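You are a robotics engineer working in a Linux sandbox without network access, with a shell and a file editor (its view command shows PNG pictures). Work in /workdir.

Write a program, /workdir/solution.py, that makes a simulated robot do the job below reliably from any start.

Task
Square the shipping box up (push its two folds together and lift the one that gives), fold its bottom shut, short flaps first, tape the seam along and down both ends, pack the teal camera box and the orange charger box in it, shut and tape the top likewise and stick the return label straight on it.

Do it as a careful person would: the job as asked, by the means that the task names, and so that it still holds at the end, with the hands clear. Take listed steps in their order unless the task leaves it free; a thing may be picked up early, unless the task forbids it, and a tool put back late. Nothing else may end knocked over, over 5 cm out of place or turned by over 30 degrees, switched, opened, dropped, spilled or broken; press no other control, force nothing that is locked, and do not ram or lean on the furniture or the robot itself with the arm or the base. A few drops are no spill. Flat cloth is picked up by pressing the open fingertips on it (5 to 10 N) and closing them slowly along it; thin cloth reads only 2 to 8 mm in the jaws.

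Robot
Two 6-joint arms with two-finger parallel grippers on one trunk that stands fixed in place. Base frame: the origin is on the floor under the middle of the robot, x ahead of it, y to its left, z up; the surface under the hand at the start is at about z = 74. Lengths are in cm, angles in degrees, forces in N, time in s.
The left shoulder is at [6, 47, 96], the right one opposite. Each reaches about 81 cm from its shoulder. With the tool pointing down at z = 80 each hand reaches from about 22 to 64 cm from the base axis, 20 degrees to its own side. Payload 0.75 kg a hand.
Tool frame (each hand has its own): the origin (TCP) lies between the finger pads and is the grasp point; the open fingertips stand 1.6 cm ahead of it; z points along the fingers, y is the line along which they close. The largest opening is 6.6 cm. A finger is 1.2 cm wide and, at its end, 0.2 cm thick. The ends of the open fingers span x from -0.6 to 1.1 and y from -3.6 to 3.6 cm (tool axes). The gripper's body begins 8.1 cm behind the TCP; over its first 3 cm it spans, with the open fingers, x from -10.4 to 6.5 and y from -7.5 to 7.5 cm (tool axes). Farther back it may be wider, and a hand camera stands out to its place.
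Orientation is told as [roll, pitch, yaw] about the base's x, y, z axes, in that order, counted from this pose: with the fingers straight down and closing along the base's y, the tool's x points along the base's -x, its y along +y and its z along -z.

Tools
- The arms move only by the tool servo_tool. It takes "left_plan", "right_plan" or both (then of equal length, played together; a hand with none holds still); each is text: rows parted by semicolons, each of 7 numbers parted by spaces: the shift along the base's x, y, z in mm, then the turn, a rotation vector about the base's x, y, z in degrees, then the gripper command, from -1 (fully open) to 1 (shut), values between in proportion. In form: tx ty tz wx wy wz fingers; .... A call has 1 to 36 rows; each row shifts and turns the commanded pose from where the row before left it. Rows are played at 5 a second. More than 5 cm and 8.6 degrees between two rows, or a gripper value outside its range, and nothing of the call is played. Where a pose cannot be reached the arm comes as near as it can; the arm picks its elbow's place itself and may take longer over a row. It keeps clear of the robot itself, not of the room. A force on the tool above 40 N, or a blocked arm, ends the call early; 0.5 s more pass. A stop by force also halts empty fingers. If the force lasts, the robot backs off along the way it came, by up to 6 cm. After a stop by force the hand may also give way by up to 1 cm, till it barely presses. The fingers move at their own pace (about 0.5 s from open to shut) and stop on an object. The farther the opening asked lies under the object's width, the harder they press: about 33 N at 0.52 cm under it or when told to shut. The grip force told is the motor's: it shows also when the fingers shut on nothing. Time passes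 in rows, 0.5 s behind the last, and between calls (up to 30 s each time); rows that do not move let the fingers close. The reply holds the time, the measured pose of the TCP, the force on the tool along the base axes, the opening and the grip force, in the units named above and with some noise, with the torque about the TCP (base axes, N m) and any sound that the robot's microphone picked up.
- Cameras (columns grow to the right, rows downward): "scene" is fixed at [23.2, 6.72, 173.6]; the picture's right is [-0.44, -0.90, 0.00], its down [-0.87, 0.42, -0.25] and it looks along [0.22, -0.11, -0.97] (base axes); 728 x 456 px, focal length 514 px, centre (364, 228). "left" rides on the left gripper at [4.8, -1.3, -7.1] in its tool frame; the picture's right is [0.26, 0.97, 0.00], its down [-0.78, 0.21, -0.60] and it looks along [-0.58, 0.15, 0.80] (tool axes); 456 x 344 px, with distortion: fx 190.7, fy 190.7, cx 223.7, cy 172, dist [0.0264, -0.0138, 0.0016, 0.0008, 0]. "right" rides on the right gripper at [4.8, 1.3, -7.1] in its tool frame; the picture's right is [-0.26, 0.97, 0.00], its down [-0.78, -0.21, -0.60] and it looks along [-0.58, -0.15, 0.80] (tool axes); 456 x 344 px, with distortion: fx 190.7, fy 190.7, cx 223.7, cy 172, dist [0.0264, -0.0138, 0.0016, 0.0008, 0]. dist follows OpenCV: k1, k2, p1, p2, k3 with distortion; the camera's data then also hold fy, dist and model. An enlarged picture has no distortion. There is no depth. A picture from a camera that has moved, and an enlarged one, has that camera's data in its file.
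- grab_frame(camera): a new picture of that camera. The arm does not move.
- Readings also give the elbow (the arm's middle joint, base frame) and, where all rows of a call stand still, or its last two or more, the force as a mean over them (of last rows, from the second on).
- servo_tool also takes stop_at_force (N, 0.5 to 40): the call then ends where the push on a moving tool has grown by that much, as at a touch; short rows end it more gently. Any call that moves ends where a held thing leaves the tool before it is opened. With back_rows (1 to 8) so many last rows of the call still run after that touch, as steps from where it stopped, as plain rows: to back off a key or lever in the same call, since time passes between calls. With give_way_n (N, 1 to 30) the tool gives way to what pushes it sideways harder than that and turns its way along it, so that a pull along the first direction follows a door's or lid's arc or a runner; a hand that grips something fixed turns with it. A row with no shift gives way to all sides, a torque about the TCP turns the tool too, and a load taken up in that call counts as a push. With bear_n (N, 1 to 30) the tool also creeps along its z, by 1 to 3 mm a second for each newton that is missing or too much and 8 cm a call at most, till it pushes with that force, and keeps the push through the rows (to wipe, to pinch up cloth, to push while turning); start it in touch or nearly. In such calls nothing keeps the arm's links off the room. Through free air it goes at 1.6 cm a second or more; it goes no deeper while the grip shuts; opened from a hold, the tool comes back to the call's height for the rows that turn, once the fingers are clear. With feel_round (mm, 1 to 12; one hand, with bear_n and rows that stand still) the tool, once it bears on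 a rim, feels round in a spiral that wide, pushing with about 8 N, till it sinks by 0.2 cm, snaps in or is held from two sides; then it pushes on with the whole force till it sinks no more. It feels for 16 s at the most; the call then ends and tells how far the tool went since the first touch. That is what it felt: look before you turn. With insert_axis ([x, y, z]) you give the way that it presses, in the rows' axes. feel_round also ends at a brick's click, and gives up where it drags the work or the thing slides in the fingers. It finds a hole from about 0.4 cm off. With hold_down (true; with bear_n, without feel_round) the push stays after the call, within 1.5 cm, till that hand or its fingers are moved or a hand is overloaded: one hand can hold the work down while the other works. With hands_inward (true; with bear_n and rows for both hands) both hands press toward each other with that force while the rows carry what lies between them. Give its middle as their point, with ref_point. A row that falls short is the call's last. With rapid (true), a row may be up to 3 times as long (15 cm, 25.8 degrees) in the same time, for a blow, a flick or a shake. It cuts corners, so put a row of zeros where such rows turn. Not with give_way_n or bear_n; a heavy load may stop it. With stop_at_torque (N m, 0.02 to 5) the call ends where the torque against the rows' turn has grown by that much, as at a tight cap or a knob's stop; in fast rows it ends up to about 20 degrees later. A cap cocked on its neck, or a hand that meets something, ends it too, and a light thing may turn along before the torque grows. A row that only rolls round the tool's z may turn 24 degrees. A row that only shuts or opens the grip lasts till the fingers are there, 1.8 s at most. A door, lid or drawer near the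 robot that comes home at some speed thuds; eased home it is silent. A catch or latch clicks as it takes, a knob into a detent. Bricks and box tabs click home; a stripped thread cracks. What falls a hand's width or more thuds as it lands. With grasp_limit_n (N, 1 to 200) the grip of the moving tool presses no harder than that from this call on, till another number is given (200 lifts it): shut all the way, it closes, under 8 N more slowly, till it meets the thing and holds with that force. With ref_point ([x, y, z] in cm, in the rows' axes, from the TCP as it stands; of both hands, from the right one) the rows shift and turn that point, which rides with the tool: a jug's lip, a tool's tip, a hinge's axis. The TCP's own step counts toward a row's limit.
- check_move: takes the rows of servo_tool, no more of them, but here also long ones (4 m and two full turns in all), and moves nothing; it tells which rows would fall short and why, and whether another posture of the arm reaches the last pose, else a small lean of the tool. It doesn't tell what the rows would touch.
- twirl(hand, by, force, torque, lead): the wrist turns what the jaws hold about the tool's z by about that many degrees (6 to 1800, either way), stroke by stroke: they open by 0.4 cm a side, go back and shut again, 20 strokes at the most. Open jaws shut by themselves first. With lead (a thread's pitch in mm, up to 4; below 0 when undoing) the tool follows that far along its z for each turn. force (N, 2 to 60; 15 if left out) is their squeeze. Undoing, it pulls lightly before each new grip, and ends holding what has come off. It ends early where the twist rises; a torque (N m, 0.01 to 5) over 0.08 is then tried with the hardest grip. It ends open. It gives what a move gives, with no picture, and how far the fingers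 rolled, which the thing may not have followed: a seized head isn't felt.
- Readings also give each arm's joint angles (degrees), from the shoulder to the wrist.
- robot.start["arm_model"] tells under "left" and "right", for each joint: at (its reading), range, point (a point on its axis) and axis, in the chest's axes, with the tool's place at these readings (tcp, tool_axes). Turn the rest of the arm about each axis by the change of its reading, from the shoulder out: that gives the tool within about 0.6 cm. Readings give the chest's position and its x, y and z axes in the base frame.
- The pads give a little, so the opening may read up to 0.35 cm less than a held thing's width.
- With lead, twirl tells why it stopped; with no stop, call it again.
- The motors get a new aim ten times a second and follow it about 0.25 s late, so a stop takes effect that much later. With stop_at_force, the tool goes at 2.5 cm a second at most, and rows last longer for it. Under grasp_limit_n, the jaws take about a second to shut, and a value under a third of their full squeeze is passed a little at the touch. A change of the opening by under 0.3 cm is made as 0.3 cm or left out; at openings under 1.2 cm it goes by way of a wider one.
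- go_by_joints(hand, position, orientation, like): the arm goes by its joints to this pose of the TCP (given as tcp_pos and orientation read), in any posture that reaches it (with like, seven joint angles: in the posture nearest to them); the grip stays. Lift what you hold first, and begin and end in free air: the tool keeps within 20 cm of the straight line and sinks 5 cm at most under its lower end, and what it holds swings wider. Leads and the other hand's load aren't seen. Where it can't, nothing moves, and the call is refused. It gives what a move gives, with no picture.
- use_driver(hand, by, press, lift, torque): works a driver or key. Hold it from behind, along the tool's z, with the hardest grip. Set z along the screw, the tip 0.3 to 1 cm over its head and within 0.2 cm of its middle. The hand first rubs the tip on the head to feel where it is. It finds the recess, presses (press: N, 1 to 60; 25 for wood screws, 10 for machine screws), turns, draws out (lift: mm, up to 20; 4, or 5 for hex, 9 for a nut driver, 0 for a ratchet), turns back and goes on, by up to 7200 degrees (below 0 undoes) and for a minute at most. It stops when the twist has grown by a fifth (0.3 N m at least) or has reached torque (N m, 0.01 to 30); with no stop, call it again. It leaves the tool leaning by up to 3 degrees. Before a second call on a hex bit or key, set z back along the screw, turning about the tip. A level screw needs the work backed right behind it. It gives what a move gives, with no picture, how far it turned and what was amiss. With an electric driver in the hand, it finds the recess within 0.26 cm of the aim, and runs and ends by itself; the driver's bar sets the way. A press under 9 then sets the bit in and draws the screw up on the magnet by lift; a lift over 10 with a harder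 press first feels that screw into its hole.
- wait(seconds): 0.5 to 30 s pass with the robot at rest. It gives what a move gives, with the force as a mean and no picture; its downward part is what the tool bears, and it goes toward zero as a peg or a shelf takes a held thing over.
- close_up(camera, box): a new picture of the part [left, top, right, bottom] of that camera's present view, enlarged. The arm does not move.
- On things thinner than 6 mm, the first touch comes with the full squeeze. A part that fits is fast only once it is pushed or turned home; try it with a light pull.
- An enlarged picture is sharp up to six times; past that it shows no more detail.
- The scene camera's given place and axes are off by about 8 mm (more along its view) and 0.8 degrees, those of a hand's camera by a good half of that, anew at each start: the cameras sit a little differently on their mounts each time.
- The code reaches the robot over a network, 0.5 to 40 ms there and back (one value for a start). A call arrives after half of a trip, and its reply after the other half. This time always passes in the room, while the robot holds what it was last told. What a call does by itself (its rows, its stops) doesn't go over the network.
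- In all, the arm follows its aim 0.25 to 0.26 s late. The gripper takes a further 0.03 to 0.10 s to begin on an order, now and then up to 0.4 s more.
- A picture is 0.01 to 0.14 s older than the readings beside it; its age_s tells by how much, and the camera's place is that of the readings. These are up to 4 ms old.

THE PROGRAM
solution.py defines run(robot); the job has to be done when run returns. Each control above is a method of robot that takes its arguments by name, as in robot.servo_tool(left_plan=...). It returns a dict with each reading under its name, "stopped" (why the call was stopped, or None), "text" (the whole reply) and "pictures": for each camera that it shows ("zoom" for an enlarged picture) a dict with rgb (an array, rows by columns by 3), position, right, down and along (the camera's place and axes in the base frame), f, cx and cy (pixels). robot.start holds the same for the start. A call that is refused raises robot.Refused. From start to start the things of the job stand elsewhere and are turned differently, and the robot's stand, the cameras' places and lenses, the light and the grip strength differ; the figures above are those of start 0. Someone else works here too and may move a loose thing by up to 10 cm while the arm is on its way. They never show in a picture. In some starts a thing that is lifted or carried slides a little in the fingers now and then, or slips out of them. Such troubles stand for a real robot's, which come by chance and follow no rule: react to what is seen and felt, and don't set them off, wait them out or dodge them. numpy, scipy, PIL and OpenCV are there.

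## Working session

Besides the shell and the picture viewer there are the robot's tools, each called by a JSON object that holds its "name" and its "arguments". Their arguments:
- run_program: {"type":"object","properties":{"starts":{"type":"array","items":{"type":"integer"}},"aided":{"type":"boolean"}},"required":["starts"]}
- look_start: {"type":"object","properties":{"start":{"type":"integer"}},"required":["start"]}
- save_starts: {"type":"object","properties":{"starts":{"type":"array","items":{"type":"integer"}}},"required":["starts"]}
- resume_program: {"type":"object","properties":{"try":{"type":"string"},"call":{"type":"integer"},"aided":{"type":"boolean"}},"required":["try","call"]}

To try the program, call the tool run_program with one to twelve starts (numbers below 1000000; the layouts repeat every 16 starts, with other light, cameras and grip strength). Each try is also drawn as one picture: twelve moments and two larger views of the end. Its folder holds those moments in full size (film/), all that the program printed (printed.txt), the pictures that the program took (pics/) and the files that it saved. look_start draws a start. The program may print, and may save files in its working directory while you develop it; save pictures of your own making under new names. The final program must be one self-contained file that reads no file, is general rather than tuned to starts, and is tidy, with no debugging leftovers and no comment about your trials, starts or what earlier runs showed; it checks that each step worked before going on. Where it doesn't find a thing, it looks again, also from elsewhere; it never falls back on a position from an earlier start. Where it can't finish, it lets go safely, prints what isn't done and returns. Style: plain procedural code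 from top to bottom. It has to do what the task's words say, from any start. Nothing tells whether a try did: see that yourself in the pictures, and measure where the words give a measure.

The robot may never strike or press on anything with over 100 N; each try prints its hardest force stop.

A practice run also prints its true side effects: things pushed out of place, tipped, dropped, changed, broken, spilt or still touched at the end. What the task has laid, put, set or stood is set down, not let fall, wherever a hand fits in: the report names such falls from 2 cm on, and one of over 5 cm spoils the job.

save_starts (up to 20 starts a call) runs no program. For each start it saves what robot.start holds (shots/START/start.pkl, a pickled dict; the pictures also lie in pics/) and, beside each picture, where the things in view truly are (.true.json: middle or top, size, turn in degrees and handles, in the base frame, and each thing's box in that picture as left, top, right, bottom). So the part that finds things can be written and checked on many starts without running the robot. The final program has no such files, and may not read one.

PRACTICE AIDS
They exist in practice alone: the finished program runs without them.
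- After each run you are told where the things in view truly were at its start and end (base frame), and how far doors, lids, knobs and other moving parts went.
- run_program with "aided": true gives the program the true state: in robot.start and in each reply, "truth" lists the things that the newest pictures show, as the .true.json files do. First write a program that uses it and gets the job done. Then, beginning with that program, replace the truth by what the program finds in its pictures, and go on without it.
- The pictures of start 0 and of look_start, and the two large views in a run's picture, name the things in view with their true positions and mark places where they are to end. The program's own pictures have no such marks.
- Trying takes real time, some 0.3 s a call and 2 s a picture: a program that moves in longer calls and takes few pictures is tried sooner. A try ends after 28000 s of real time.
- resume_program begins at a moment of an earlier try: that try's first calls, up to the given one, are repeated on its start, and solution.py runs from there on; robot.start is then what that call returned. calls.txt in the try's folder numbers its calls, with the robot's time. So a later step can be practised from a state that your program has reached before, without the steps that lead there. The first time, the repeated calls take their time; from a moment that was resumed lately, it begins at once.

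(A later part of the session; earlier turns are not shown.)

```bash
cd /workdir; sed -n 330,646p dev/steps.py; cat build.py; cat dev/once.py; cat dev/dbg.py
```

```text
    if rests['right'] < 35:
        fold_short_flaps(True)
    push_long_flap('right', rests['right'])
    if not parked('left'):
        pos, axes = S['goal']['left']
        move(left=[(None, None, None, FREE), (pos - 5 * axes[:, 2] + Z,), (pos - 12 * axes[:, 2] + 4 * Z,)], step=1.)
    push_long_flap('left', rests['left'])
    hold_seam()


def carry(to, yaw):
    """Pinch the right short flap of the empty, open box and stand the box elsewhere."""
    c, u, v = frame()
    spin, hold = wrap(yaw - bearing(u)), -11.2 * u - 2 * v + (S['box']['rim'] + 4.5) * Z

    def carried(axes, part, up=0.):
        m = turn(Z, spin * part)
        return c + (to - c) * part + m @ hold + up * Z, m @ axes
    axes = max((tool(lean(v, 22), y=side * u) for side in (1, -1)),
               key=lambda axes: posture('right', [carried(axes, part) for part in (0, .3, .6, 1)])[1])
    way = [carried(axes, part, 1.2) for part in np.linspace(0, 1, 7)]
    ready(right=[(c + hold - 8 * axes[:, 2], axes), *way])
    still_there(BOX)
    move(right=[(None, None, OPEN), carried(axes, 0)], step=2)
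    pinch('right', *CARD, 'the short flap')
    move(right=way, step=1.2, twist=4)
    S['at'][BOX] = to, yaw
    move(right=[carried(axes, 1, -.2)], step=.4)
    set_grip('right', gap(4))
    shift('right', -8 * S['goal']['right'][1][:, 2])


def spread_long_flaps(to, yaw, most=None):
    """Slide the box to its place by its long flaps; with most, bend them outward so far, so that a hand fits in between."""
    angles = long_flaps()
    far = {hand: min(a, most or a) for hand, a in angles.items()}
    rest = {hand: .55 * far[hand] + .45 * a for hand, a in angles.items()}
    at = pinch_long_flaps(far, to, yaw)
    move(**{hand: [at(hand, a) for a in (*np.linspace(angles[hand], far[hand], 5), *np.linspace(far[hand], rest[hand], 3))]
            for hand in HANDS}, step=.6, twist=4)
    S['box']['flaps'] = (rest['right'], S['box']['flaps'][1], rest['left'], S['box']['flaps'][3])
    move(**{hand: [(None, None, gap(4.5))] * 3 + [at(hand, rest[hand], 7)] for hand in HANDS}, step=2)


def long_flaps():
    return dict(left=S['box']['flaps'][2], right=S['box']['flaps'][0])


def pinching(hand, c, u, rim, style, a, back=0.):
    """The pose in which a hand has its long flap, standing at angle a, between the fingers."""
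    roll, slant = style
    m, axes = turn(u, -SIDE[hand] * a), tool(lean(-u, slant), x=roll * u)
    return c + (2.8 + 4 * SIDE[hand]) * u + SIDE[hand] * 8.2 * np.cross(u, Z) + rim * Z + m @ (5.5 * Z - back * axes[:, 2]), m @ axes


def pinch_long_flaps(then, to, yaw):
    """Pinch long flaps and slide the box to its place, ready to bend them to these angles.

    Gives a function for a hand's pose there, with its flap at some angle."""
    (c, u, _), rim, angles = frame(), S['box']['rim'], long_flaps()
    styles, ways, spin = {}, {}, wrap(yaw - bearing(u))
    for hand in then:
        choices = {style: [pinching(hand, c, u, rim, style, angles[hand], 7)]
                   + [pinching(hand, c + (to - c) * part, turn(Z, spin * part) @ u, rim + up, style, angles[hand])
                      for part, up in ((0, 0), (0, .5), (.5, .5), (1, .5), (1, 0))]
                   + [pinching(hand, to, heading(yaw), rim, style, a) for a in np.linspace(angles[hand], then[hand], 5)]
                   for style in ((1, 12), (1, 6), (1, 28), (-1, 28))}
        styles[hand] = max(choices, key=lambda style: min(posture(hand, choices[style])[1], 14))
        ways[hand] = choices[styles[hand]]
    ready(**ways)
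    still_there(BOX)
    move(**{hand: [(None, None, OPEN), way[1]] for hand, way in ways.items()}, step=2)
    move(**{hand: [(None, None, SHUT)] * 4 for hand in ways})
    for hand in ways:
        pinch(hand, *CARD, 'a long flap')
    if len(ways) == 2:
        move(**{hand: way[2:6] for hand, way in ways.items()}, step=.7, twist=3)
    S['at'][BOX] = to, yaw
    return lambda hand, a, back=0.: pinching(hand, to, heading(yaw), rim, styles[hand], a, back)


def gun_axes(m, psi):
    """The gun's axes when it is drawn along m with its nose sloping down and back by psi."""
    return tool(-m * cos(psi) - Z * sin(psi), y=-m * sin(psi) + Z * cos(psi))


def raising(g, yaw):
    """The hand's poses in which it raises the gun, lying at g, over its nose till it hangs."""
    g, lying = g + 2.9 * Z, tool(heading(yaw), y=heading(yaw + 90))
    nose = np.array([[x, -5 + 1.3 * sin(k), 14 + 1.3 * cos(k)] for x in (2.9, -2.5) for k in range(0, 360, 30)])
    foot, way = g + lying @ [0, -5, 14], []
    for part in np.linspace(0, 1, 11):
        _, axes = between((g, lying), (g, gun_axes(frame()[1], 75)), part)
        pos = foot - 12 * part * X + max(-42 - foot[1], 0) * part ** 2 * Y + axes @ (HOLD - [0, -5, 14])
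        pos[2] = S['table'] - ((nose - HOLD) @ axes[2]).min() + .2 * part
        way.append((pos, axes @ TAKE))
    return way


def take_gun():
    """Grip the lying gun by its handle and raise it."""
    way = raising(*S['at'][GUN])
    start, axes = way[0]
    ready(right=[(start + 12 * Z, axes), *way])
    still_there(GUN, 'scene', 'right')
    move(right=[(start - 5 * axes[:, 2], None, OPEN), (start,)], step=1.5)
    pinch('right', 1.8, 2.8, 'the tape gun')
    S['held'] = 'right'
    for part in (way[:3], way[3:6], way[6:]):
        move(right=part, step=1.2, twist=4)
    S['load']['right'] = (5.5, GRASP.T @ -HOLD, NOSE)
    shift('right', 12 * Z, step=1.5)


def tape_seam():
    """Draw the gun up the far wall, along the seam and down the near wall; gives 1 if the tape ran all the way,
    and a half if only its last centimetres are in doubt.

    The roller presses on a wall when the hand is rolled on past the gun's slope, so that the handle wedges in the jaws.
    Running tape is heard to rip every other centimetre, and to snap where it breaks off."""
    (c, m, v), rim, aim, steer = frame(), S['box']['rim'] + .2, 0., 0.

    def at(s, z, psi, push=FREE, cant=0.):
        axes = gun_axes(m, psi) @ GRASP
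        return c + s * m + steer * v + (rim + z) * Z - axes @ NOSE, axes @ turn(Z, cant), None, push

    def roller():
        pos, axes = pose('right')
        gaping = max(S['now']['right_width'] - width, 0)
        torque = (axes.T @ S['now']['right_wrist_torque'])[2]
        return np.array([m, v, Z]) @ (pos + axes @ turn(Z, math.copysign(gaping * (50 - 31 * gaping), torque)) @ NOSE - c - rim * Z)

    def draw(*way, step=.4):
        nonlocal steer
        before = len(S['heard'])
        move(right=[at(*place) for place in way], step=step, twist=3)
        steer = np.clip(steer + .5 * (aim - roller()[1]), aim - 2, aim + 2)
        return S['heard'][before:]

    def on_wall(side, z, cant, psi=None):
        return draw((-12.65 * side, z, psi or 57 + 21 * side, 4.5 * side * m, side * cant))

    def wedge(side, depths, first=0.):
        """Go up and down a wall, rolling the hand on till the tape runs; gives the roll that keeps it running, or None."""
        for k, cant in enumerate(np.arange(first, max(most, first + 4), 3.5)):
            if 'rip' in on_wall(side, depths[k % 2], cant):
                return cant + 3
        return None
    pos, axes = at(-14.8, -3.7, 78)[:2]
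    move(right=[(pos - 14 * v, axes), (pos,)], step=1.5, twist=4)
    width, most = S['now']['right_width'], np.interp(S['now']['right_grasp_force'], (18, 33), (29, 15))
    for aim in (0, 1.4, -1.4):
        steer = aim
        draw((-14.3, -3.7, 78))
        draw((-13.2, -2.8, 78))
        cant = wedge(1, (-4.8, -2.6))
        if cant:
            break
        draw((-12.65, -3.7, 78), (-14.3, -3.7, 78))
    else:
        return 0
    far = ''.join(on_wall(1, z, cant + k) for k, z in enumerate((-5.2, -3, -1.2, .2))).split('snap')[-1]
    S['heard'] = ''
    draw((-12.65, .4, 78, 3 * m))
    edge = roller()[0] + 1.3
    for high in (3.6, 4.4, 5.2):
        draw((edge - 1.3, high, 78, m), (edge + 2.2, high, 78))
        if roller()[0] > edge + .7:
            break
    draw((edge + 2.2, 2, 78), (edge + 2.2, 2, 78, -7 * Z))
    draw((edge + 5, 2, 78, -8 * Z))
    held = S['goal']['left'][0]
    aside = held + (5.7 - (held - c) @ v) * v
    if np.linalg.norm(aside - held) > 2:
        move(left=[(None, None, None, FREE), (held + 1.7 * Z,), (aside + 1.7 * Z,), (aside,), (None, None, None, -8 * Z)], step=.7)
    for s, psi in ((-2, 72), (1, 66), (3.5, 60), (5.7, 53), (7.7, 46), (9.5, 38)):
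        draw((s, min(roller()[2] - .15, 2), psi, -7.5 * Z), step=.5)
    level = roller()[2]
    for s in np.arange(10.1, 15.7, .6):
        draw((s, min(level, 2), 38, -7 * Z))
        if roller()[2] < level - .8:
            break
    draw((14, -1.5, 36), (13.2, -1.5, 36))
    cant, top = wedge(-1, (-2.6, -1.2)), S['heard']
    deep = cant and wedge(-1, (-5.2, -2.4), cant)
    for psi in range(36, 73, 6):
        if on_wall(-1, -5.2, (deep or most) - 2, psi).endswith('snap'):
            break
    move(right=[at(12.65, -5.2, psi), at(14.5, -5.2, psi), at(14.5, 5, 62)], step=1.)
    S['sounds'] = far, top, S['heard'][len(top):]
    whole = far.count('rip') >= 2 and top.count('rip') >= 8 and 'snap' not in top and bool(cant)
    return whole * (1 if deep else .5)


def return_gun(g, yaw):
    """Lay the gun down at this place, the way that it was raised."""
    way, up = raising(g, yaw), S['goal']['right'][0] + 2.5 * Z
    pos, axes = way[-1]
    move(right=[(up, None, None, FREE), (up - max(up[1] + 32, 0) * Y,), (pos + 8 * Z, axes), (pos + 1.5 * Z,)], step=2, twist=5)
    S['load']['right'] = EMPTY
    move(right=way[::-1], step=1.2, twist=4)
    set_grip('right', OPEN)
    S['held'] = None
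    shift('right', 12 * Z)


def turn_over(to, yaw):
    """Hold the box between both hands by its long walls and roll it half round, its open end swinging toward the robot."""
    c, u, v = frame()
    corners = np.array([side * 11.2 * u + z * Z for side in (1, -1) for z in (-11.5, 6.8)])

    def holding(hand, part, a, out, up):
        across, tilt = heading(bearing(v) + wrap(yaw - bearing(u)) * part), np.interp(a, (0, 180), (13, -13))
        axes = turn(across, a + 20) @ tool(-SIDE[hand] * across * cos(tilt) - Z * sin(tilt), x=Z)
        return at_tip(c + (to - c) * part + (up - (corners @ turn(v, a)[2]).min()) * Z + SIDE[hand] * (8.2 + out) * across, axes), axes

    def both(places, squeeze=0., **options):
        move(**{hand: [(*holding(hand, *place), OPEN, -squeeze * SIDE[hand] * frame()[2]) for place in places] for hand in HANDS}, **options)
    rolling = [(1, a, 0, .8) for a in range(0, 181, 10)]
    ready(**{hand: [holding(hand, *place) for place in ((0, 0, 2, 8), (0, 0, 0, 0), *rolling)] for hand in HANDS})
    still_there(BOX)
    both([(0, 0, 2, 4), (0, 0, .8, 0)], step=2)
    both([(0, 0, 0, 0)], step=.4)
    both([(0, 0, 0, 0), (0, 0, 0, .8)], 10, step=.4)
    S['at'][BOX] = to, yaw
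    for k in range(0, len(rolling), 5):
        both(rolling[k:k + 5], 10, step=1.2, twist=5)
    S['box'] = dict(rim=UPRIGHT, wall=90, flaps=FLAT)
    both([(1, 180, 0, -.7)], 10, step=.4)
    both([(1, 180, *off) for off in ((0, -.7), (1.5, 0), (2, 6), (7, 14))], step=1.2)


def holding_item(name, place, along, tilt, up=0., cant=0.):
    """The left hand's pose on a small box that stands at this place, with the hand's camera toward along."""
    pos = place + np.interp(tilt, (24, 44), (0, 2.2)) * along + (S['size'][name][2] - .3 + up) * Z
    axes = turn(along, cant) @ tool(lean(-along, tilt), x=along)
    return pos, leaning('left', pos + TIP * axes[:, 2], axes, 12 if up > 8 else 3)


def move_item(name, tilts, lift, drop):
    """Take a small box by its long sides, lift it so high, and set it down by the way that drop gives for the hand's tilt."""
    place, along, _ = frame(name)
    ways = [[holding_item(name, place, side * along, tilt, up) for up in (9, 0, lift)] + drop(tilt) for tilt in tilts for side in (1, -1)]
    way = max(ways, key=lambda way: min(posture('left', way)[1], 15) - 60 * abs(way[1][1][2, 1]) + 15 * min(leeway(*way[1], *(HEIGHTS.keys() - {name})), 1.2))
    ready(left=way)
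    move(left=[(way[1][0] + 4.5 * Z, way[1][1], OPEN)], step=2)
    still_there(name, 'scene', 'left')
    move(left=way[1:2], step=.8)
    pinch('left', S['size'][name][2] - .6, S['size'][name][1] + .3, 'the ' + name)
    S['held'] = 'left'
    move(left=[(way[1][0] + 3 * Z,), *way[2:4]], step=2, twist=6)
    move(left=way[4:-1], step=1.2)
    go('left', way[-1][0] + Z, way[-1][1], step=.7)
    touch('left', reach=3)
    set_grip('left', gap(S['size'][name][1] + .8))
    S['held'] = None
    move(left=way[-2:2:-1], step=1.5)


def set_aside(name, to, yaw):
    move_item(name, (14, 24, 34, 44), 10, lambda tilt: [holding_item(name, to, heading(yaw), tilt, up) for up in (10, 3, 0)])
    S['at'][name] = to, yaw


def pack(name, slot, cant):
    """Set a small box down crosswise in the shipping box, so far along from its middle, the hand canted away from the wall."""
    c, u, v = frame()
    move_item(name, (14,), 19, lambda tilt: [holding_item(name, c + s * u - v + .7 * Z, v, tilt, up + 2.5 * sin(cant), cant)
                                             for s, up in ((slot / 2, 19), (slot / 2, 12), (slot / 2, 5), (slot, 5), (slot, 0))])
    S['at'][name] = c + slot * u - v + .7 * Z, bearing(v)


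def holding_label(tip, along, tilt, roll):
    """The left hand's pose with its fingertips at tip on a label that leaves them toward along, sloping down by tilt."""
    ahead = along * cos(tilt) - Z * sin(tilt)
    normal = along * sin(tilt) + Z * cos(tilt)
    axes = tool(turn(normal, -24) @ ahead, y=roll * normal)
    return at_tip(tip, axes), axes


def take_label():
    """Pinch the label where it overhangs the feeder and peel it off; gives the hand's roll."""
    (g, along, _), (c, u, v) = frame(LABEL), frame()
    tab = g + 7.5 * Z - 4.1 * along
    ways = {roll: [holding_label(tab - back * along + up * Z, along, 25, roll) for back, up in ((7, 8), (4, 0), (0, 0), (1, 4.5), (2, 10), (6, 16))]
            + [holding_label(c + 2 * u - 4 * v + up * Z, -u, tilt, roll) for up, tilt in ((23, 25), (13, 40))] for roll in (1, -1)}
    roll = max(ways, key=lambda roll: posture('left', ways[roll])[1])
    way = ways[roll]
    ready(left=way)
    move(left=[(*way[1], gap(3.5))], step=2)
    still_there(LABEL, 'scene', 'left')
    move(left=[way[2]], step=.6)
    set_grip('left', SHUT, 4)
    move(left=way[3:6], step=.7)
    return roll


def stick_label(roll):
    """Lay the label on the right long flap, far end first, pin it there, let go of it and pat it down."""
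    c, u, v = frame()
    middle, axes = c + (UPRIGHT + .2) * Z - 4.2 * v, tool(lean(unit(v + .3 * u), 35), x=-Z)
    held = lambda s, up, tilt=40: holding_label(middle + s * u + up * Z, -u, tilt, roll)
    on = lambda s, across, up=0., push=0.: (at_tip(middle + s * u + across * v + (up + .2) * Z, axes), axes, SHUT, -push * Z)
    ready(right=[on(-4, -6, 12), on(-5, 0), on(5, 0)])
    move(left=[held(1.2, 12, 25)], step=1.5, twist=4)
    if label_waits():
        raise Amiss('the label has not come off its feeder')
    move(left=[held(1.2, 6.3, 28), held(2, 5, 30), held(2.7, 3.7, 35), held(3.3, 2.5)], step=.4, twist=2)
    move(right=[on(-4.3, 0, 2), on(-4.3, 0), on(-4.3, 0, 0, 5)], step=1)
    set_grip('left', gap(1.5))
    move(left=[held(7, 3.5), held(11, 8)], step=.5)
    park('left')
    move(right=[on(-4.3, 0), on(-4.3, 0, 1.5)], step=.7)
    for across in (0, 2.3, -2.3):
        move(right=[on(s, across, up, push) for s in np.linspace(-4.6, 4.6, 3 if across else 5)
                    for up, push in ((1.5, 0), (0, 0), (0, 8), (0, 8), (0, 8), (0, 0), (1.5, 0))], step=.8)
    shift('right', 8 * Z - 5 * v)
#!/usr/bin/env python3
"""build.py exp.py [try tag]  -> solution.py = libs + dbg + exp ; prints try and call for resume_program"""
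import sys,re,pickle,glob,os
exp=open(sys.argv[1]).read(); res='None'
if len(sys.argv)>2:
    d=sorted(glob.glob(f'runs/{sys.argv[2]}*'))[0]; f=os.path.abspath(f"{d}/state_{sys.argv[3] if len(sys.argv)>3 else 'end'}.pkl")
    print('RESUME',d.split('/')[1],'call',pickle.load(open(f,'rb'))[1]['n']); res=repr(f)
libs=re.search(r'#LIBS (.*)',exp); libs=libs.group(1).split() if libs else ['core','vision','fit','see','steps','job']
open('solution.py','w').write("\n\n".join(open(f'dev/{l}.py').read() for l in libs+['dbg'])+'\nRESUME='+res+'\nRESUME_AT='+repr(sys.argv[3] if len(sys.argv)>3 else None)+'\n'+exp)
compile(open('solution.py').read(),'solution.py','exec')
def exp(robot):
    job(RESUME_AT or 'survey', retry=3)
# ---- development helpers
import json, pickle, os, builtins, time, sys, re, traceback
np.set_printoptions(precision=2, suppress=True, linewidth=200)
D = {'n': 0}
_m = re.search(r'start(\d+)', os.getcwd()); START = int(_m.group(1)) if _m else 0
def print(*a, **k):
    with open('log.txt', 'a') as f: builtins.print(*a, file=f, **k)
def f1(v, n=1): return ' '.join(f'{x:.{n}f}' for x in v)
def where():
    skip = ('call', 'move', 'go', 'shift', 'set_grip', 'g', '<lambda>', '<listcomp>', '<genexpr>', 'where', 'attempt', 'run', 'exp', 'job', '<module>', 'glide')
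    fr = [f for f in traceback.extract_stack() if f.filename == where.__code__.co_filename and f.name not in skip]
    return '/'.join(f.name for f in fr[1:4] or fr) + (':%d' % fr[min(len(fr)-1, 1)].lineno if fr else '')
_call = call
def call(name, **kw):
    try: r = _call(name, **kw)
    except S['robot'].Refused as e:
        D['n'] += 1; print(f"[{D['n']}] REFUSED", name, str(e)[:100], where()); raise
    D['n'] += 1
    if 'truth' in r: D['truth'] = {t['name']: t for t in r['truth']}; D.setdefault('all', {}).update(D['truth'])
    if 'left_tcp_pos' in r:
        with open('data.jsonl', 'a') as f:
            f.write(json.dumps({'n': D['n'], 'name': name, 'by': where(), 'kw': {k: v for k, v in kw.items() if 'plan' not in k}, 'push': {h: np.array(S['push'][h]).tolist() for h in HANDS},
                                'pose': {h: pose(h)[0].tolist() for h in HANDS},
                                'goal': {h: [np.array(S['goal'][h][0]).tolist(), S['goal'][h][1].tolist()] for h in HANDS}, 'r': {k: v for k, v in r.items() if k not in ('pictures',)}})+'\n')
        for l in r['text'].split('\n'):
            if l and not l.startswith(('left_', 'right_', 'left joints', 'right joints', 'chest', 'clock', 'stops so', 'heard: rip')): print(f"[{D['n']}] >>", l[:150], '@', where())
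    if name == 'grab_frame': cv2.imwrite(f"p{D['n']:04d}_{kw['camera'][0]}.png", r['pictures'][kw['camera']]['rgb'][..., ::-1])
    return r
_look = look
def look(camera, point, radius):
    shot = _look(camera, point, radius)
    if shot:
        nm = f"p{D['n']:04d}_z{camera[0]}"; cv2.imwrite(nm+'.png', shot['rgb'][..., ::-1]); D['shots'] = D.get('shots', [])[-5:]+[nm]
        pickle.dump(({k: v for k, v in shot.items() if k != 'rgb'}, dict(truth=D.get('truth'), all=D.get('all'), tag=where(), point=point, S={k: S.get(k) for k in ('shoulder', 'offset', 'at', 'box', 'size', 'table', 'found', 'foot')})), open(nm+'.pkl', 'wb'))
        shot['name'] = nm
    return shot
def true_box():
    T = D.get('truth') or {}; s = ''
    if BOX in T:
        t = T[BOX]; s += f"c={f1(t['centre'])} yaw={t['yaw']:.0f} tilt={t['tilt']}"
    ab = {'left': 'L', 'right': 'R', 'front': 'F', 'back': 'K', 'wall': 'w', 'top': 't', 'bottom': 'b', 'flap': ''}
    return s+' '+' '.join(sorted((''.join(ab[w] for w in n.split()[2:])[::-1]+f"={t['now']:.0f}") for n, t in T.items() if 'now' in t and abs(t['now']) >= .5))
def true_of(name):
    if name == BOX: return true_box()
    t = (D.get('truth') or {}).get({GUN: 'red tape gun'}.get(name, name))
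    return t and f"{f1(t['centre'])} yaw={t['yaw']} tilt={t['tilt']}"
_locate = locate
def locate(*a, **k):
    r = D['located'] = _locate(*a, **k); return r
_find = find
def find(name, shots, *a, **k):
    ok = _find(name, shots, *a, **k); c, yaw, clear, seen = D['located']
    b = S['box']
    print(f"[{D['n']}] {'saw' if ok else 'MISS'} {name.split()[0]} {''.join(s['camera'][0] for s in shots)} {f1(c[:2])} {yaw:.0f} q={clear:.2f}/{seen:.2f}", f"w{b['wall']:.0f} f{f1(b['flaps'], 0)}" if name == BOX else '', '| T', true_of(name))
    return ok
_still = still_there
def still_there(name, *cameras):
    c = S['at'][name][0]; D['located'] = None
    try: _still(name, *cameras)
    finally:
        if D['located']:
            h, _, clear, seen = D['located']
            if clear < ENOUGH[name]+.03 or np.linalg.norm(h-c) > .5: print(f"[{D['n']}] still {name.split()[0]} d={f1((h-c)[:2])} q={clear:.2f}/{seen:.2f}")
def show(hands=HANDS, tag=''):
    r = S['now']
    for h in ([hands] if isinstance(hands, str) else hands):
        p, R = pose(h); c, Rc = S['goal'][h]
        print(f"[{D['n']}]{tag} {h[0].upper()} p={f1(p)} e={f1(p-c)} eR={f1(turn_between(Rc, R), 0)} F={f1(r[h+'_contact_force'], 0)} w={r[h+'_width']}")
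def snap(cam='scene'): return call('grab_frame', camera=cam)['pictures'][cam]
def tr(tag=''): print(f"[{D['n']}] T{tag}", true_box())
def mark(tag='end', quiet=False):
    pickle.dump(({k: v for k, v in S.items() if k not in ('robot', 'cameras', 'now')} | {'now': {k: v for k, v in S['now'].items() if k not in ('pictures', 'truth')}}, D), open(f'state_{tag}.pkl', 'wb'))
    if not quiet: print('MARK', tag, D['n'], 't=%.0f' % S['now']['clock'])
def marked(name):
    f = globals()[name]
    def g(*a, **k):
        D['count'] = D.get('count', {}); D['count'][name] = D['count'].get(name, 0)+1
        mark(f"{name}{D['count'][name]}", True); return f(*a, **k)
    globals()[name] = g
for _n in ('drag_flat bend_back_flap crack_walls push_folds stand_up carry crease_short_flaps fold_short_flaps shut_bottom shut_top push_long_flap hold_seam take_gun tape_seam return_gun '
           'turn_over spread_long_flaps pack set_aside take_label stick_label tape').split(): marked(_n)
_tape_seam = tape_seam
def tape_seam():
    S['sounds'] = (); ok = _tape_seam(); print(f"[{D['n']}] tape", ok, [(x.count('rip'), x.count('snap')) for x in S['sounds']], 'grip %.0f' % S['now']['right_grasp_force']); return ok
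_room = room_for
def room_for(*a, **k):
    r = _room(*a, **k); print('  room', f1(r[0][:2]), round(r[1])); return r
def init(robot):
    if RESUME:
        s, d = pickle.load(open(RESUME, 'rb')); S.update(s); D.update(d); S['robot'] = robot; S['cameras'] = pickle.load(open(D['cameras'], 'rb')); S.setdefault('passes', {ON_FLAPS: 0, UPRIGHT: 0})
    else:
        begin(robot); D['cameras'] = os.path.abspath('cameras.pkl'); pickle.dump(S['cameras'], open('cameras.pkl', 'wb')); D['truth'] = {t['name']: t for t in robot.start.get('truth', [])}
def job(first='survey', last='put_label', retry=4):
    names = [s.__name__ for s, _ in JOB]
    for step, _ in JOB[names.index(first):names.index(last)+1]:
        mark(step.__name__)
        if not retry: step()
        elif not attempt(step, retry): print('GAVE UP', step.__name__); break
        if step is survey: print('table %.2f near %.1f left %.1f foot %.1f' % (S['table'], S['near'], S['far left'], S['foot'](-10)))
    mark('end'); attempt(let_go)
def run(robot):
    t = time.time()
    try: init(robot); exp(robot)
    except Exception:
        print('\n'.join(l.strip()[:150] for l in traceback.format_exc().split('\n')[-11:] if l.strip() and '^' not in l and '~' not in l)); mark('crash')
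    print('real', round(time.time()-t))
    _call('close_up', camera='scene', box=[0, 0, 24, 15])
def shown(name):
    f = globals()[name]
    def g(*a, **k):
        r = f(*a, **k); print(f"[{D['n']}] {name}", r, D.get('located') and 'q=%.2f' % D['located'][2]); return r
    globals()[name] = g
shown('label_waits'); shown('label_on_box')
```

```bash
cd /workdir; ls runs | tail -8; ls runs/119_start20 | head -30; ls runs/119_start20/film; ./e 119; cat e s t
```

```text
118_start8
118_start9
119_start20
119_start23
119_start32
119_start40
119_start41
119_start44
calls.txt
cameras.pkl
data.jsonl
film
film.png
log.txt
p0002_zs.pkl
p0002_zs.png
p0006_zl.pkl
p0006_zl.png
p0007_zr.pkl
p0007_zr.png
p0010_zl.pkl
p0010_zl.png
p0011_zr.pkl
p0011_zr.png
p0014_zl.pkl
p0014_zl.png
p0015_zr.pkl
p0015_zr.png
p0018_zl.pkl
p0018_zl.png
p0019_zr.pkl
p0019_zr.png
p0022_zl.pkl
p0022_zl.png
p0023_zr.pkl
p0023_zr.png
p0026_zl.pkl
p0026_zl.png
00_0s.png
01_48s.png
02_124s.png
03_172s.png
04_240s.png
05_376s.png
06_528s.png
07_826s.png
08_973s.png
09_1138s.png
10_1414s.png
11_1604s.png
== 119_start20 MARK end 787 t=1602
[53] >> stopped in row 8 (left hand): the held thing left the tool @ set_aside/move_item:1602;Trouble: a short flap has sprung up;[482] tape 1 [(3, 0), (12, 0), (1, 1)] grip 33;[509] still d=-0.5 0.3 q=0.22/1.00;[722] tape 1 [(3, 0), (11, 0), (2, 2)] grip 33;[787] label_on_box 0.0 q=0.55;
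== 119_start23 MARK end 776 t=1551
[125] >> left hand out of reach, approached as far as the arm can: row 13 (row 13: the arm can't take that pose from this posture;;[132] >> left hand out of reach, approached as far as the arm can: row 12 (row 12: the arm can't take that pose from this posture;;[472] tape 1 [(3, 0), (12, 0), (1, 1)] grip 33;[712] tape 1 [(2, 0), (12, 0), (2, 2)] grip 33;[776] label_on_box 0.0 q=0.58;
== 119_start32 MARK end 777 t=1570
[473] tape 1 [(3, 0), (12, 0), (1, 1)] grip 33;[712] tape 1 [(3, 0), (10, 0), (1, 1)] grip 33;[777] label_on_box 0.0 q=0.55;
== 119_start40 MARK end 806 t=1634
[334] >> right hand out of reach, approached as far as the arm can: row 9 (row 9: joint 6 at its end (1 is at the shoulder); short;[502] tape 1 [(2, 0), (12, 0), (1, 1)] grip 26;[744] tape 1 [(2, 0), (12, 0), (2, 2)] grip 26;[806] label_on_box 1.73652229662909 q=0.55;
== 119_start41 MARK end 831 t=1656
[223] >> stopped in row 5 (left hand): force at 40 N @ crack_walls:1128;[503] tape 1 [(2, 0), (12, 0), (1, 1)] grip 33;[581] >> heard: thud @ pack_item/pack/move_item:1813;[581] >> stopped in row 10 (left hand): the held thing left the tool @ pack_item/pack/move_item:1813;[690] >> left hand out of reach, approached as far as the arm can: row 1 (row 1: the arm would meet the robot's body; short by 0.7;[767] tape 1 [(3, 0), (11, 0), (1, 1)] grip 33;[831] label_on_box 1.73652229662909 q=0.51;
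== 119_start44 MARK end 773 t=1545
[77] still orange d=1.4 -1.9 q=0.15/0.44;Trouble: the orange charger box has been moved;[400] MISS s 41.2 -12.2 175 q=0.26/0.55 w88 f90 90 90 90;[460] tape 1 [(3, 0), (12, 0), (3, 1)] grip 33;[560] MISS teal slr 34.4 0.2 89 q=0.19/1.00 ;[561] MISS teal slrs 34.4 0.4 91 q=0.19/1.00 ;[562] MISS teal slrss 34.4 0.2 91 q=0.19/1.00 ;Trouble: the teal camera box is not to be seen;[706] tape 1 [(3, 0), (12, 0), (2, 2)] grip 33;[773] label_on_box 0.0 q=0.50;
#!/bin/bash
# e RUN : troubles only
for d in /workdir/runs/$1*; do echo "== $(basename $d) $(grep -h '^MARK end\|^MARK crash' $d/log.txt)"; grep -hE "Trouble|>>|tape [01]|label_on|GAVE|MISS|still|REFUSED|Error" $d/log.txt $d/printed.txt | grep -vE "heard: snap(, rip)* @ tape|heard: (rip, )*snap(, rip)* @ tape|still tape d" | sed 's/(the readings.*@/@/; s/shipping //; s/; the commanded pose.*@/ @/; s/the force on the tool passed its limit/force/; s/ | T.*//' | grep -v "^Trouble: stopped" | cut -c1-130 | tr '\n' ';' ; echo; done
#!/bin/bash
# s RUN [n] : short logs
P="/workdir/runs/$1*"; [ -d /workdir/runs/$1 ] && P=/workdir/runs/${1%/}; for d in $P; do echo "== $(basename $d)"; cat $d/log.txt $d/printed.txt | grep -vE "room|^\[[0-9]{2}\] saw|saw (teal|orange|return).* [0-9]+ q=0.[3-9]|^File|^mark|^real|^table" | sed 's/shipping //; s/ tilt=/ t/; s/ yaw=/ y/; s/ w[KR]=[0-9]*//g; s/(the readings.*//' | cut -c1-${3:-135} | tail -${2:-12}; done
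#!/usr/bin/env python3
"""t RUN from to : trace of calls"""
import sys,json,glob,numpy as np
d=sorted(glob.glob(f'/workdir/runs/{sys.argv[1].rstrip(chr(47))}*'))[0]; a,b=int(sys.argv[2]),int(sys.argv[3]); hands=sys.argv[4] if len(sys.argv)>4 else 'lr'
f=lambda v,n=1:' '.join(f'{x:.{n}f}' for x in v); last={}
for l in open(d+'/data.jsonl'):
    j=json.loads(l)
    if a<=j['n']<=b:
        r=j['r']; s=f"{j['n']} {j['by'].split('/')[-1][-22:]}"
        for h in ('left','right'):
            if h[0] in hands and (j['goal'][h],j['push'][h],r[h+'_width'])!=last.get(h):
                s+=f" |{h[0].upper()} p={f(j['pose'][h])} e={f(np.array(j['pose'][h])-j['goal'][h][0])} F={f(r[h+'_contact_force'],0)} w={r[h+'_width']}"
            last[h]=(j['goal'][h],j['push'][h],r[h+'_width'])
        T={t['name']:t for t in r.get('truth',[])}; ab={'left':'L','right':'R','front':'F','back':'K','wall':'w','top':'t','bottom':'b','flap':''}
        t=T.get('shipping box'); x=(f"{f(t['centre'])} y{t['yaw']:.0f} t{t['tilt']} " if t else '')+' '.join(sorted(''.join(ab[w] for w in n.split()[2:])[::-1]+f"={t['now']:.0f}" for n,t in T.items() if 'now' in t and abs(t['now'])>=1.5 and 'back wall' not in n and 'right wall' not in n))
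        if 'red tape gun' in T and 'g' in hands: t=T['red tape gun']; x+=f" G {f(t['centre'])} y{t['yaw']:.0f} t{t['tilt']}"
        print(s,r.get('heard') or '','||'+x if x!=last.get('x') else ''); last['x']=x
```

```bash
cd /workdir; ./t 119_start41 216 228 lr; echo; ./t 119_start41 575 600 l; echo; ./t 119_start41 686 694 lr; cat runs/119_start41/printed.txt
```

```text
216 touch:1124 |L p=35.3 -13.3 85.9 e=0.3 -0.1 0.3 F=-7 8 3 w=6.59 |R p=31.5 -20.4 75.9 e=0.1 -0.1 -0.1 F=-4 -5 6 w=0.0  ||41.0 -12.5 74.2 y-91 t0 bK=-69 wL=2
217 touch:1124 |R p=31.6 -20.3 75.9 e=0.2 -0.0 0.2 F=-7 -7 11 w=0.0  ||41.1 -12.4 74.2 y-91 t0 bK=-69 wL=2
218 touch:1124 |R p=31.7 -20.3 75.9 e=0.3 0.0 0.4 F=-8 -9 18 w=0.0  ||41.2 -12.4 74.2 y-91 t0 bK=-69 wL=2
219 touch:1124 |R p=31.7 -20.4 75.9 e=0.2 -0.0 0.1 F=1 1 -4 w=0.0  ||41.1 -12.4 74.2 y-91 t0 bK=-69 wL=2
220 crack_walls:1125 |R p=31.6 -20.4 75.8 e=0.1 -0.0 -0.0 F=3 2 19 w=0.0  
221 crack_walls:1126 |L p=35.1 -17.9 79.9 e=0.9 0.9 -1.5 F=12 -13 -9 w=6.0  ||41.1 -12.5 74.2 y-91 t0 bK=-69 wL=2
222 pinch:1127 |L p=35.7 -17.9 80.2 e=1.4 0.9 -1.1 F=6 -6 -6 w=0.29  ||41.0 -12.5 74.2 y-91 t0 bK=-90 wL=3
223 crack_walls:1128 |L p=35.6 -17.7 80.0 e=0.5 -3.6 -12.7 F=-6 9 2 w=0.25  ||40.9 -12.4 74.2 y-90 t0 bK=-90 wL=2
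224 let_go:377 |L p=36.1 -14.3 92.1 e=0.6 -0.4 1.0 F=1 -1 -7 w=1.75 |R p=30.4 -19.6 89.8 e=1.2 1.4 1.6 F=1 -0 -8 w=0.0  ||42.0 -12.1 74.2 y-94 t0 bK=-80 wL=2
225 park:333 |L p=45.4 27.4 125.3 e=0.4 -0.5 1.8 F=9 -3 6 w=1.75 |R p=51.2 -40.7 126.1 e=1.4 1.5 2.0 F=-0 0 -4 w=0.0  ||42.0 -12.1 74.2 y-94 t0 
226 swing:924 |L p=33.1 26.0 117.0 e=0.3 -0.6 1.4 F=6 -2 1 w=1.75  
227 swing:924 |R p=34.0 -32.7 112.7 e=1.3 1.1 1.6 F=6 2 4 w=0.0  ||42.0 -12.1 74.2 y-94 t0 bK=-80
228 views:925  

575 move_item:1813 |L p=36.3 28.2 86.9 e=0.3 0.2 -0.5 F=1 -0 5 w=4.54  ||36.7 -9.0 79.2 y179 t90 bF=90 bK=90 bL=90 tF=-27 tK=-27 wL=89
576 move_item:1813 |L p=36.2 27.9 83.0 e=0.2 -0.1 0.1 F=2 -2 4 w=6.59  
579 move_item:1813 |L p=35.9 28.0 78.6 e=-0.1 -0.0 0.2 F=-1 1 4 w=6.59  
580 move_item:1813 |L p=35.9 27.9 78.6 e=-0.1 -0.1 0.2 F=-2 2 4 w=4.92  
581 move_item:1813 |L p=36.0 27.7 97.0 e=2.0 25.2 -1.4 F=1 -2 0 w=0.0 thud 
582 let_go:377 |L p=36.1 26.4 110.4 e=0.0 -0.1 0.5 F=-9 8 -7 w=0.0  ||36.7 -9.0 79.2 y179 t90 bK=90 tF=-27 tK=-27 wL=89
583 park:333 |L p=28.2 44.7 111.2 e=0.1 -0.1 0.6 F=8 -2 4 w=0.0  ||36.7 -9.0 79.2 y179 t90 tF=-27 tK=-27
584 swing:924 |L p=32.8 26.4 116.4 e=-0.0 -0.0 0.6 F=5 -1 4 w=0.0  
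585 views:925  
589 see:1812 |L p=32.9 34.2 111.7 e=-0.1 -0.2 0.7 F=3 -3 2 w=0.0  
590 see:1812  
593 move_item:1813 |L p=41.7 41.2 114.1 e=-0.1 -0.3 0.8 F=4 -1 5 w=0.0  
594 move_item:1813 |L p=36.5 27.0 88.0 e=0.1 -0.2 0.6 F=0 -1 2 w=0.0  ||36.7 -9.0 79.2 y179 t90 bF=90 bK=90 bL=90 tF=-27 tK=-27 wL=89
595 move_item:1813  
596 move_item:1813 |L p=36.3 27.2 83.1 e=-0.1 0.1 0.2 F=1 -1 5 w=6.57  
599 move_item:1813 |L p=36.3 27.2 78.6 e=-0.1 0.1 0.2 F=2 -2 4 w=6.57  
600 move_item:1813 |L p=36.3 27.3 78.5 e=-0.1 0.1 0.1 F=-2 2 6 w=4.92  

686 fold_short_flaps:1343 |L p=35.4 -7.2 86.6 e=0.8 0.3 0.3 F=3 -4 7 w=0.0 |R p=48.7 -10.7 86.3 e=0.6 -0.8 -0.3 F=-14 -12 4 w=0.0  ||41.2 -20.3 79.2 y171 t90 bF=90 bK=90 bL=90 bR=90 tF=-27 tK=-26 tL=83 tR=79 wL=89
687 fold_short_flaps:1343 |L p=34.4 -7.2 83.9 e=0.5 0.2 0.1 F=2 -2 7 w=0.0 |R p=49.9 -9.6 81.4 e=-0.2 0.3 -0.2 F=-3 0 7 w=0.0  ||41.4 -20.2 79.2 y172 t90 bF=90 bK=90 bL=90 bR=90 tF=-27 tK=-27 tL=145 tR=114 wL=89
688 fold_short_flaps:1343  ||41.4 -20.2 79.2 y172 t90 bF=90 bK=90 bL=90 bR=90 tF=-27 tK=-27 tL=148 tR=117 wL=89
689 fold_short_flaps:1343 |R p=49.9 -10.4 96.5 e=-0.0 -0.2 -0.9 F=-1 -1 -5 w=0.0  ||41.4 -20.2 79.2 y172 t90 bF=90 bK=90 bL=90 bR=90 tF=-27 tK=-27 tL=90 tR=117 wL=89
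690 fold_short_flaps:1343 |L p=34.3 -7.2 83.7 e=0.4 0.2 -0.0 F=1 0 7 w=0.0  
691 ready:1344 |L p=34.3 -7.2 83.7 e=0.0 0.0 0.0 F=2 1 7 w=0.0 |R p=29.0 -34.8 110.5 e=0.1 -0.1 -0.3 F=7 2 4 w=0.0  
692 ready:1344 |R p=32.3 -20.7 128.1 e=-0.1 -0.3 -0.5 F=-1 -1 -0 w=0.0  
693 ready:1344 |R p=37.9 -31.6 93.1 e=0.3 -0.1 -0.4 F=2 -0 4 w=0.0  
694 ready:1344  
```

```bash
cd /workdir; ls runs/119_start41/*.png | awk -F/ '{print $3}' | tr '\n' ' '; ./s 119_start20/ 60 150 | sed -n 12,40p
```

```text
film.png p0002_zs.png p0006_zl.png p0007_zr.png p0010_zl.png p0011_zr.png p0014_zl.png p0015_zr.png p0018_zl.png p0019_zr.png p0022_zl.png p0023_zr.png p0026_zl.png p0027_zr.png p0034_zs.png p0035_zl.png p0036_zs.png p0037_zr.png p0040_zs.png p0041_zl.png p0046_zs.png p0047_zl.png p0064_zs.png p0065_zl.png p0068_zs.png p0069_zl.png p0076_zs.png p0077_zl.png p0094_zs.png p0095_zl.png p0099_zs.png p0100_zl.png p0101_zr.png p0106_zs.png p0135_zs.png p0136_zr.png p0164_zs.png p0165_zl.png p0166_zr.png p0171_zs.png p0202_zs.png p0203_zl.png p0204_zr.png p0209_zs.png p0229_zs.png p0230_zl.png p0231_zr.png p0236_zs.png p0262_zs.png p0263_zl.png p0264_zr.png p0269_zs.png p0291_zs.png p0292_zl.png p0293_zr.png p0300_zs.png p0328_zs.png p0329_zl.png p0330_zr.png p0334_zs.png p0345_zs.png p0346_zl.png p0347_zr.png p0351_zs.png p0362_zs.png p0363_zl.png p0364_zr.png p0369_zs.png p0383_zs.png p0384_zl.png p0385_zr.png p0392_zs.png p0404_zs.png p0405_zl.png p0406_zr.png p0411_zs.png p0440_zs.png p0442_zs.png p0448_zs.png p0449_zr.png p0454_zs.png p0455_zr.png p0459_zs.png p0460_zr.png p0511_zs.png p0512_zr.png p0518_zs.png p0519_zl.png p0520_zr.png p0529_zs.png p0544_zs.png p0545_zl.png p0546_zr.png p0555_zs.png p0566_zs.png p0567_zl.png p0568_zr.png p0571_zs.png p0572_zl.png p0577_zs.png p0578_zl.png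 p0586_zs.png p0587_zl.png p0588_zr.png p0591_zs.png p0592_zl.png p0597_zs.png p0598_zl.png p0619_zs.png p0620_zl.png p0621_zr.png p0622_zs.png p0623_zl.png p0624_zr.png p0627_zs.png p0628_zl.png p0633_zs.png p0634_zl.png p0653_zs.png p0654_zl.png p0655_zr.png p0656_zs.png p0657_zl.png p0658_zr.png p0663_zs.png p0674_zs.png p0675_zl.png p0676_zr.png p0683_zs.png p0709_zs.png p0715_zs.png p0716_zr.png p0719_zs.png p0720_zr.png p0724_zs.png p0725_zr.png p0775_zs.png p0776_zr.png p0782_zs.png p0783_zl.png p0784_zr.png p0787_zs.png p0788_zl.png p0789_zs.png p0796_zs.png p0797_zl.png p0805_zs.png p0825_zs.png p0826_zl.png p0827_zr.png p0829_zs.png p0830_zl.png p0831_zr.png [287] saw slr 45.8 -8.1 93 q=0.23/0.98 w80 f0 0 -84 0 | T c=44.9 -8.5 74.2 y-87 t0 bF=1 bK=-82 wL=81
MARK stand_box 287 t=484
[306] saw slr 38.5 -5.8 85 q=0.34/0.90 w80 f-3 0 -78 -3 | T c=29.8 -3.6 87.1 y-95 t90 bF=1 bK=-82 bR=-1 tF=1 tL=1 wL=78
[323] saw slr 42.0 -7.6 168 q=0.30/0.91 w80 f-3 0 -87 0 | T c=38.4 -15.6 87.1 y-15 t90 bF=1 bK=-82 tF=1 tL=1 wL=84
MARK fold_bottom_short_flaps 323 t=550
[344] saw slr 42.5 -5.9 156 q=0.34/0.92 w94 f-3 12 -81 15 | T c=38.7 -13.8 87.1 y-24 t90 bK=-82 bL=14 bR=14 tF=1 wL=94
[365] saw slr 42.3 -5.8 156 q=0.36/0.93 w92 f-3 84 -81 90 | T c=38.4 -13.8 87.1 y-24 t90 bF=-0 bK=-82 bL=84 bR=90 tF=1 tL=1 wL=91
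Trouble: a short flap has sprung up
[369] saw slr 42.1 -5.8 156 q=0.36/0.93 w92 f-3 84 -81 90 | T c=38.4 -13.8 87.1 y-24 t90 bF=-0 bK=-82 bL=84 bR=90 tF=1 tL=1 wL=91
[388] saw slr 42.4 -5.7 157 q=0.36/0.93 w90 f-3 93 -81 93 | T c=38.5 -13.7 87.1 y-23 t90 bF=-0 bK=-82 bL=90 bR=90 tF=1 tL=1 wL=90
MARK seal_bottom 388 t=718
[422] saw s 41.9 -12.7 176 q=0.31/0.69 w90 f90 90 90 90 | T c=40.3 -20.9 87.0 y-6 t90 bF=90 bK=90 bL=90 bR=90 tF=10 tK=2 tL=1 wL=91
[424] saw s 42.1 -12.2 175 q=0.32/0.63 w90 f90 90 90 90 | T c=40.3 -20.4 87.1 y-6 t90 bF=90 bK=83 bL=90 bR=90 tF=7 tK=4 tL=1 wL=91
[431] saw sr 41.6 -12.2 176 q=0.31/0.75 w90 f81 90 90 90 | T c=40.3 -20.3 87.1 y-6 t90 bF=90 bK=83 bL=90 bR=90 tF=6 tK=5 tL=1 wL=91
[437] saw tape sr 47.3 -54.1 11 q=0.40/0.99  | T 46.2 -54.1 76.9 y12.0 t0
[481] >> heard: snap @ tape/use_gun/tape_seam:1783
[482] tape 1 [(3, 0), (12, 0), (1, 1)] grip 33
[492] saw tape sr 47.5 -53.9 12 q=0.38/0.97  | T 46.5 -53.8 76.9 y12.0 t0
[500] saw slr 42.0 -12.3 175 q=0.19/0.95 w90 f90 90 90 90 | T c=40.4 -20.6 87.1 y-6 t90 bF=90 bK=90 bL=90 bR=90 tF=2 tK=2 tL=1 wL=91
MARK turn_upright 500 t=974
[509] still d=-0.5 0.3 q=0.22/1.00
[526] saw slr 39.2 -8.2 177 q=0.33/0.99 w90 f0 -3 -3 0 | T c=38.0 -16.5 79.2 y177 t90 bF=90 tF=1 tK=1 tL=1 wL=91
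MARK open_top 526 t=1036
[548] saw slr 41.1 1.0 180 q=0.34/0.99 w90 f-27 -3 -30 0 | T c=40.3 -7.3 79.2 y-180 t90 tF=-26 tK=-27 tL=1
MARK pack_teal 548 t=1088
[580] saw slr 41.1 1.0 181 q=0.32/0.99 w90 f-27 -3 -30 0 | T c=40.3 -7.3 79.2 y-180 t90 tF=-26 tK=-27 tL=1
[583] saw teal slr 35.5 -0.1 88 q=0.28/1.00  | T 34.9 -0.4 76.8 y-91.0 t0
MARK pack_orange 583 t=1138
[614] saw slr 41.1 1.0 181 q=0.32/0.99 w90 f-27 -3 -30 0 | T c=40.3 -7.3 79.2 y-180 t90 tF=-26 tK=-27 tL=1
```

```bash
cd /workdir; grep -H "left the tool" runs/1[01]*/log.txt | sed 's/runs\///; s/\/log.txt//; s/(the readings.*@/@/; s/stopped in//; s/the held thing left the tool//' | cut -c1-150; echo; grep -H "been moved" runs/1[01]*/{log,printed}.txt | sed 's/runs\///' | cut -c1-150; tail -5 runs/119_start41/calls.txt | cut -c1-200
```

```text
118_start9:[50] >>  row 6 (left hand): ; the commanded pose is now the measured one @ set_aside/move_item:1596
118_start9:Trouble:  row 6 (left hand): ; the commanded pose is now the measured one
119_start20:[53] >>  row 8 (left hand): ; the commanded pose is now the measured one @ set_aside/move_item:1602
119_start20:Trouble:  row 8 (left hand): ; the commanded pose is now the measured one
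119_start41:[581] >>  row 10 (left hand): ; the commanded pose is now the measured one @ pack_item/pack/move_item:1813
119_start41:Trouble:  row 10 (left hand): ; the commanded pose is now the measured one

110_start11/log.txt:raise Amiss('the %s has been moved' % name)
110_start11/log.txt:<run_path>.Amiss: the teal camera box has been moved
111_start14/log.txt:Trouble: the teal camera box has been moved
116_start13/log.txt:Trouble: the orange charger box has been moved
117_start25/log.txt:Trouble: the orange charger box has been moved
119_start44/log.txt:Trouble: the orange charger box has been moved
828 1655.5 s wait
829 1655.5 s close_up
830 1655.6 s close_up
831 1655.6 s close_up
832 1657.4 s close_up
```

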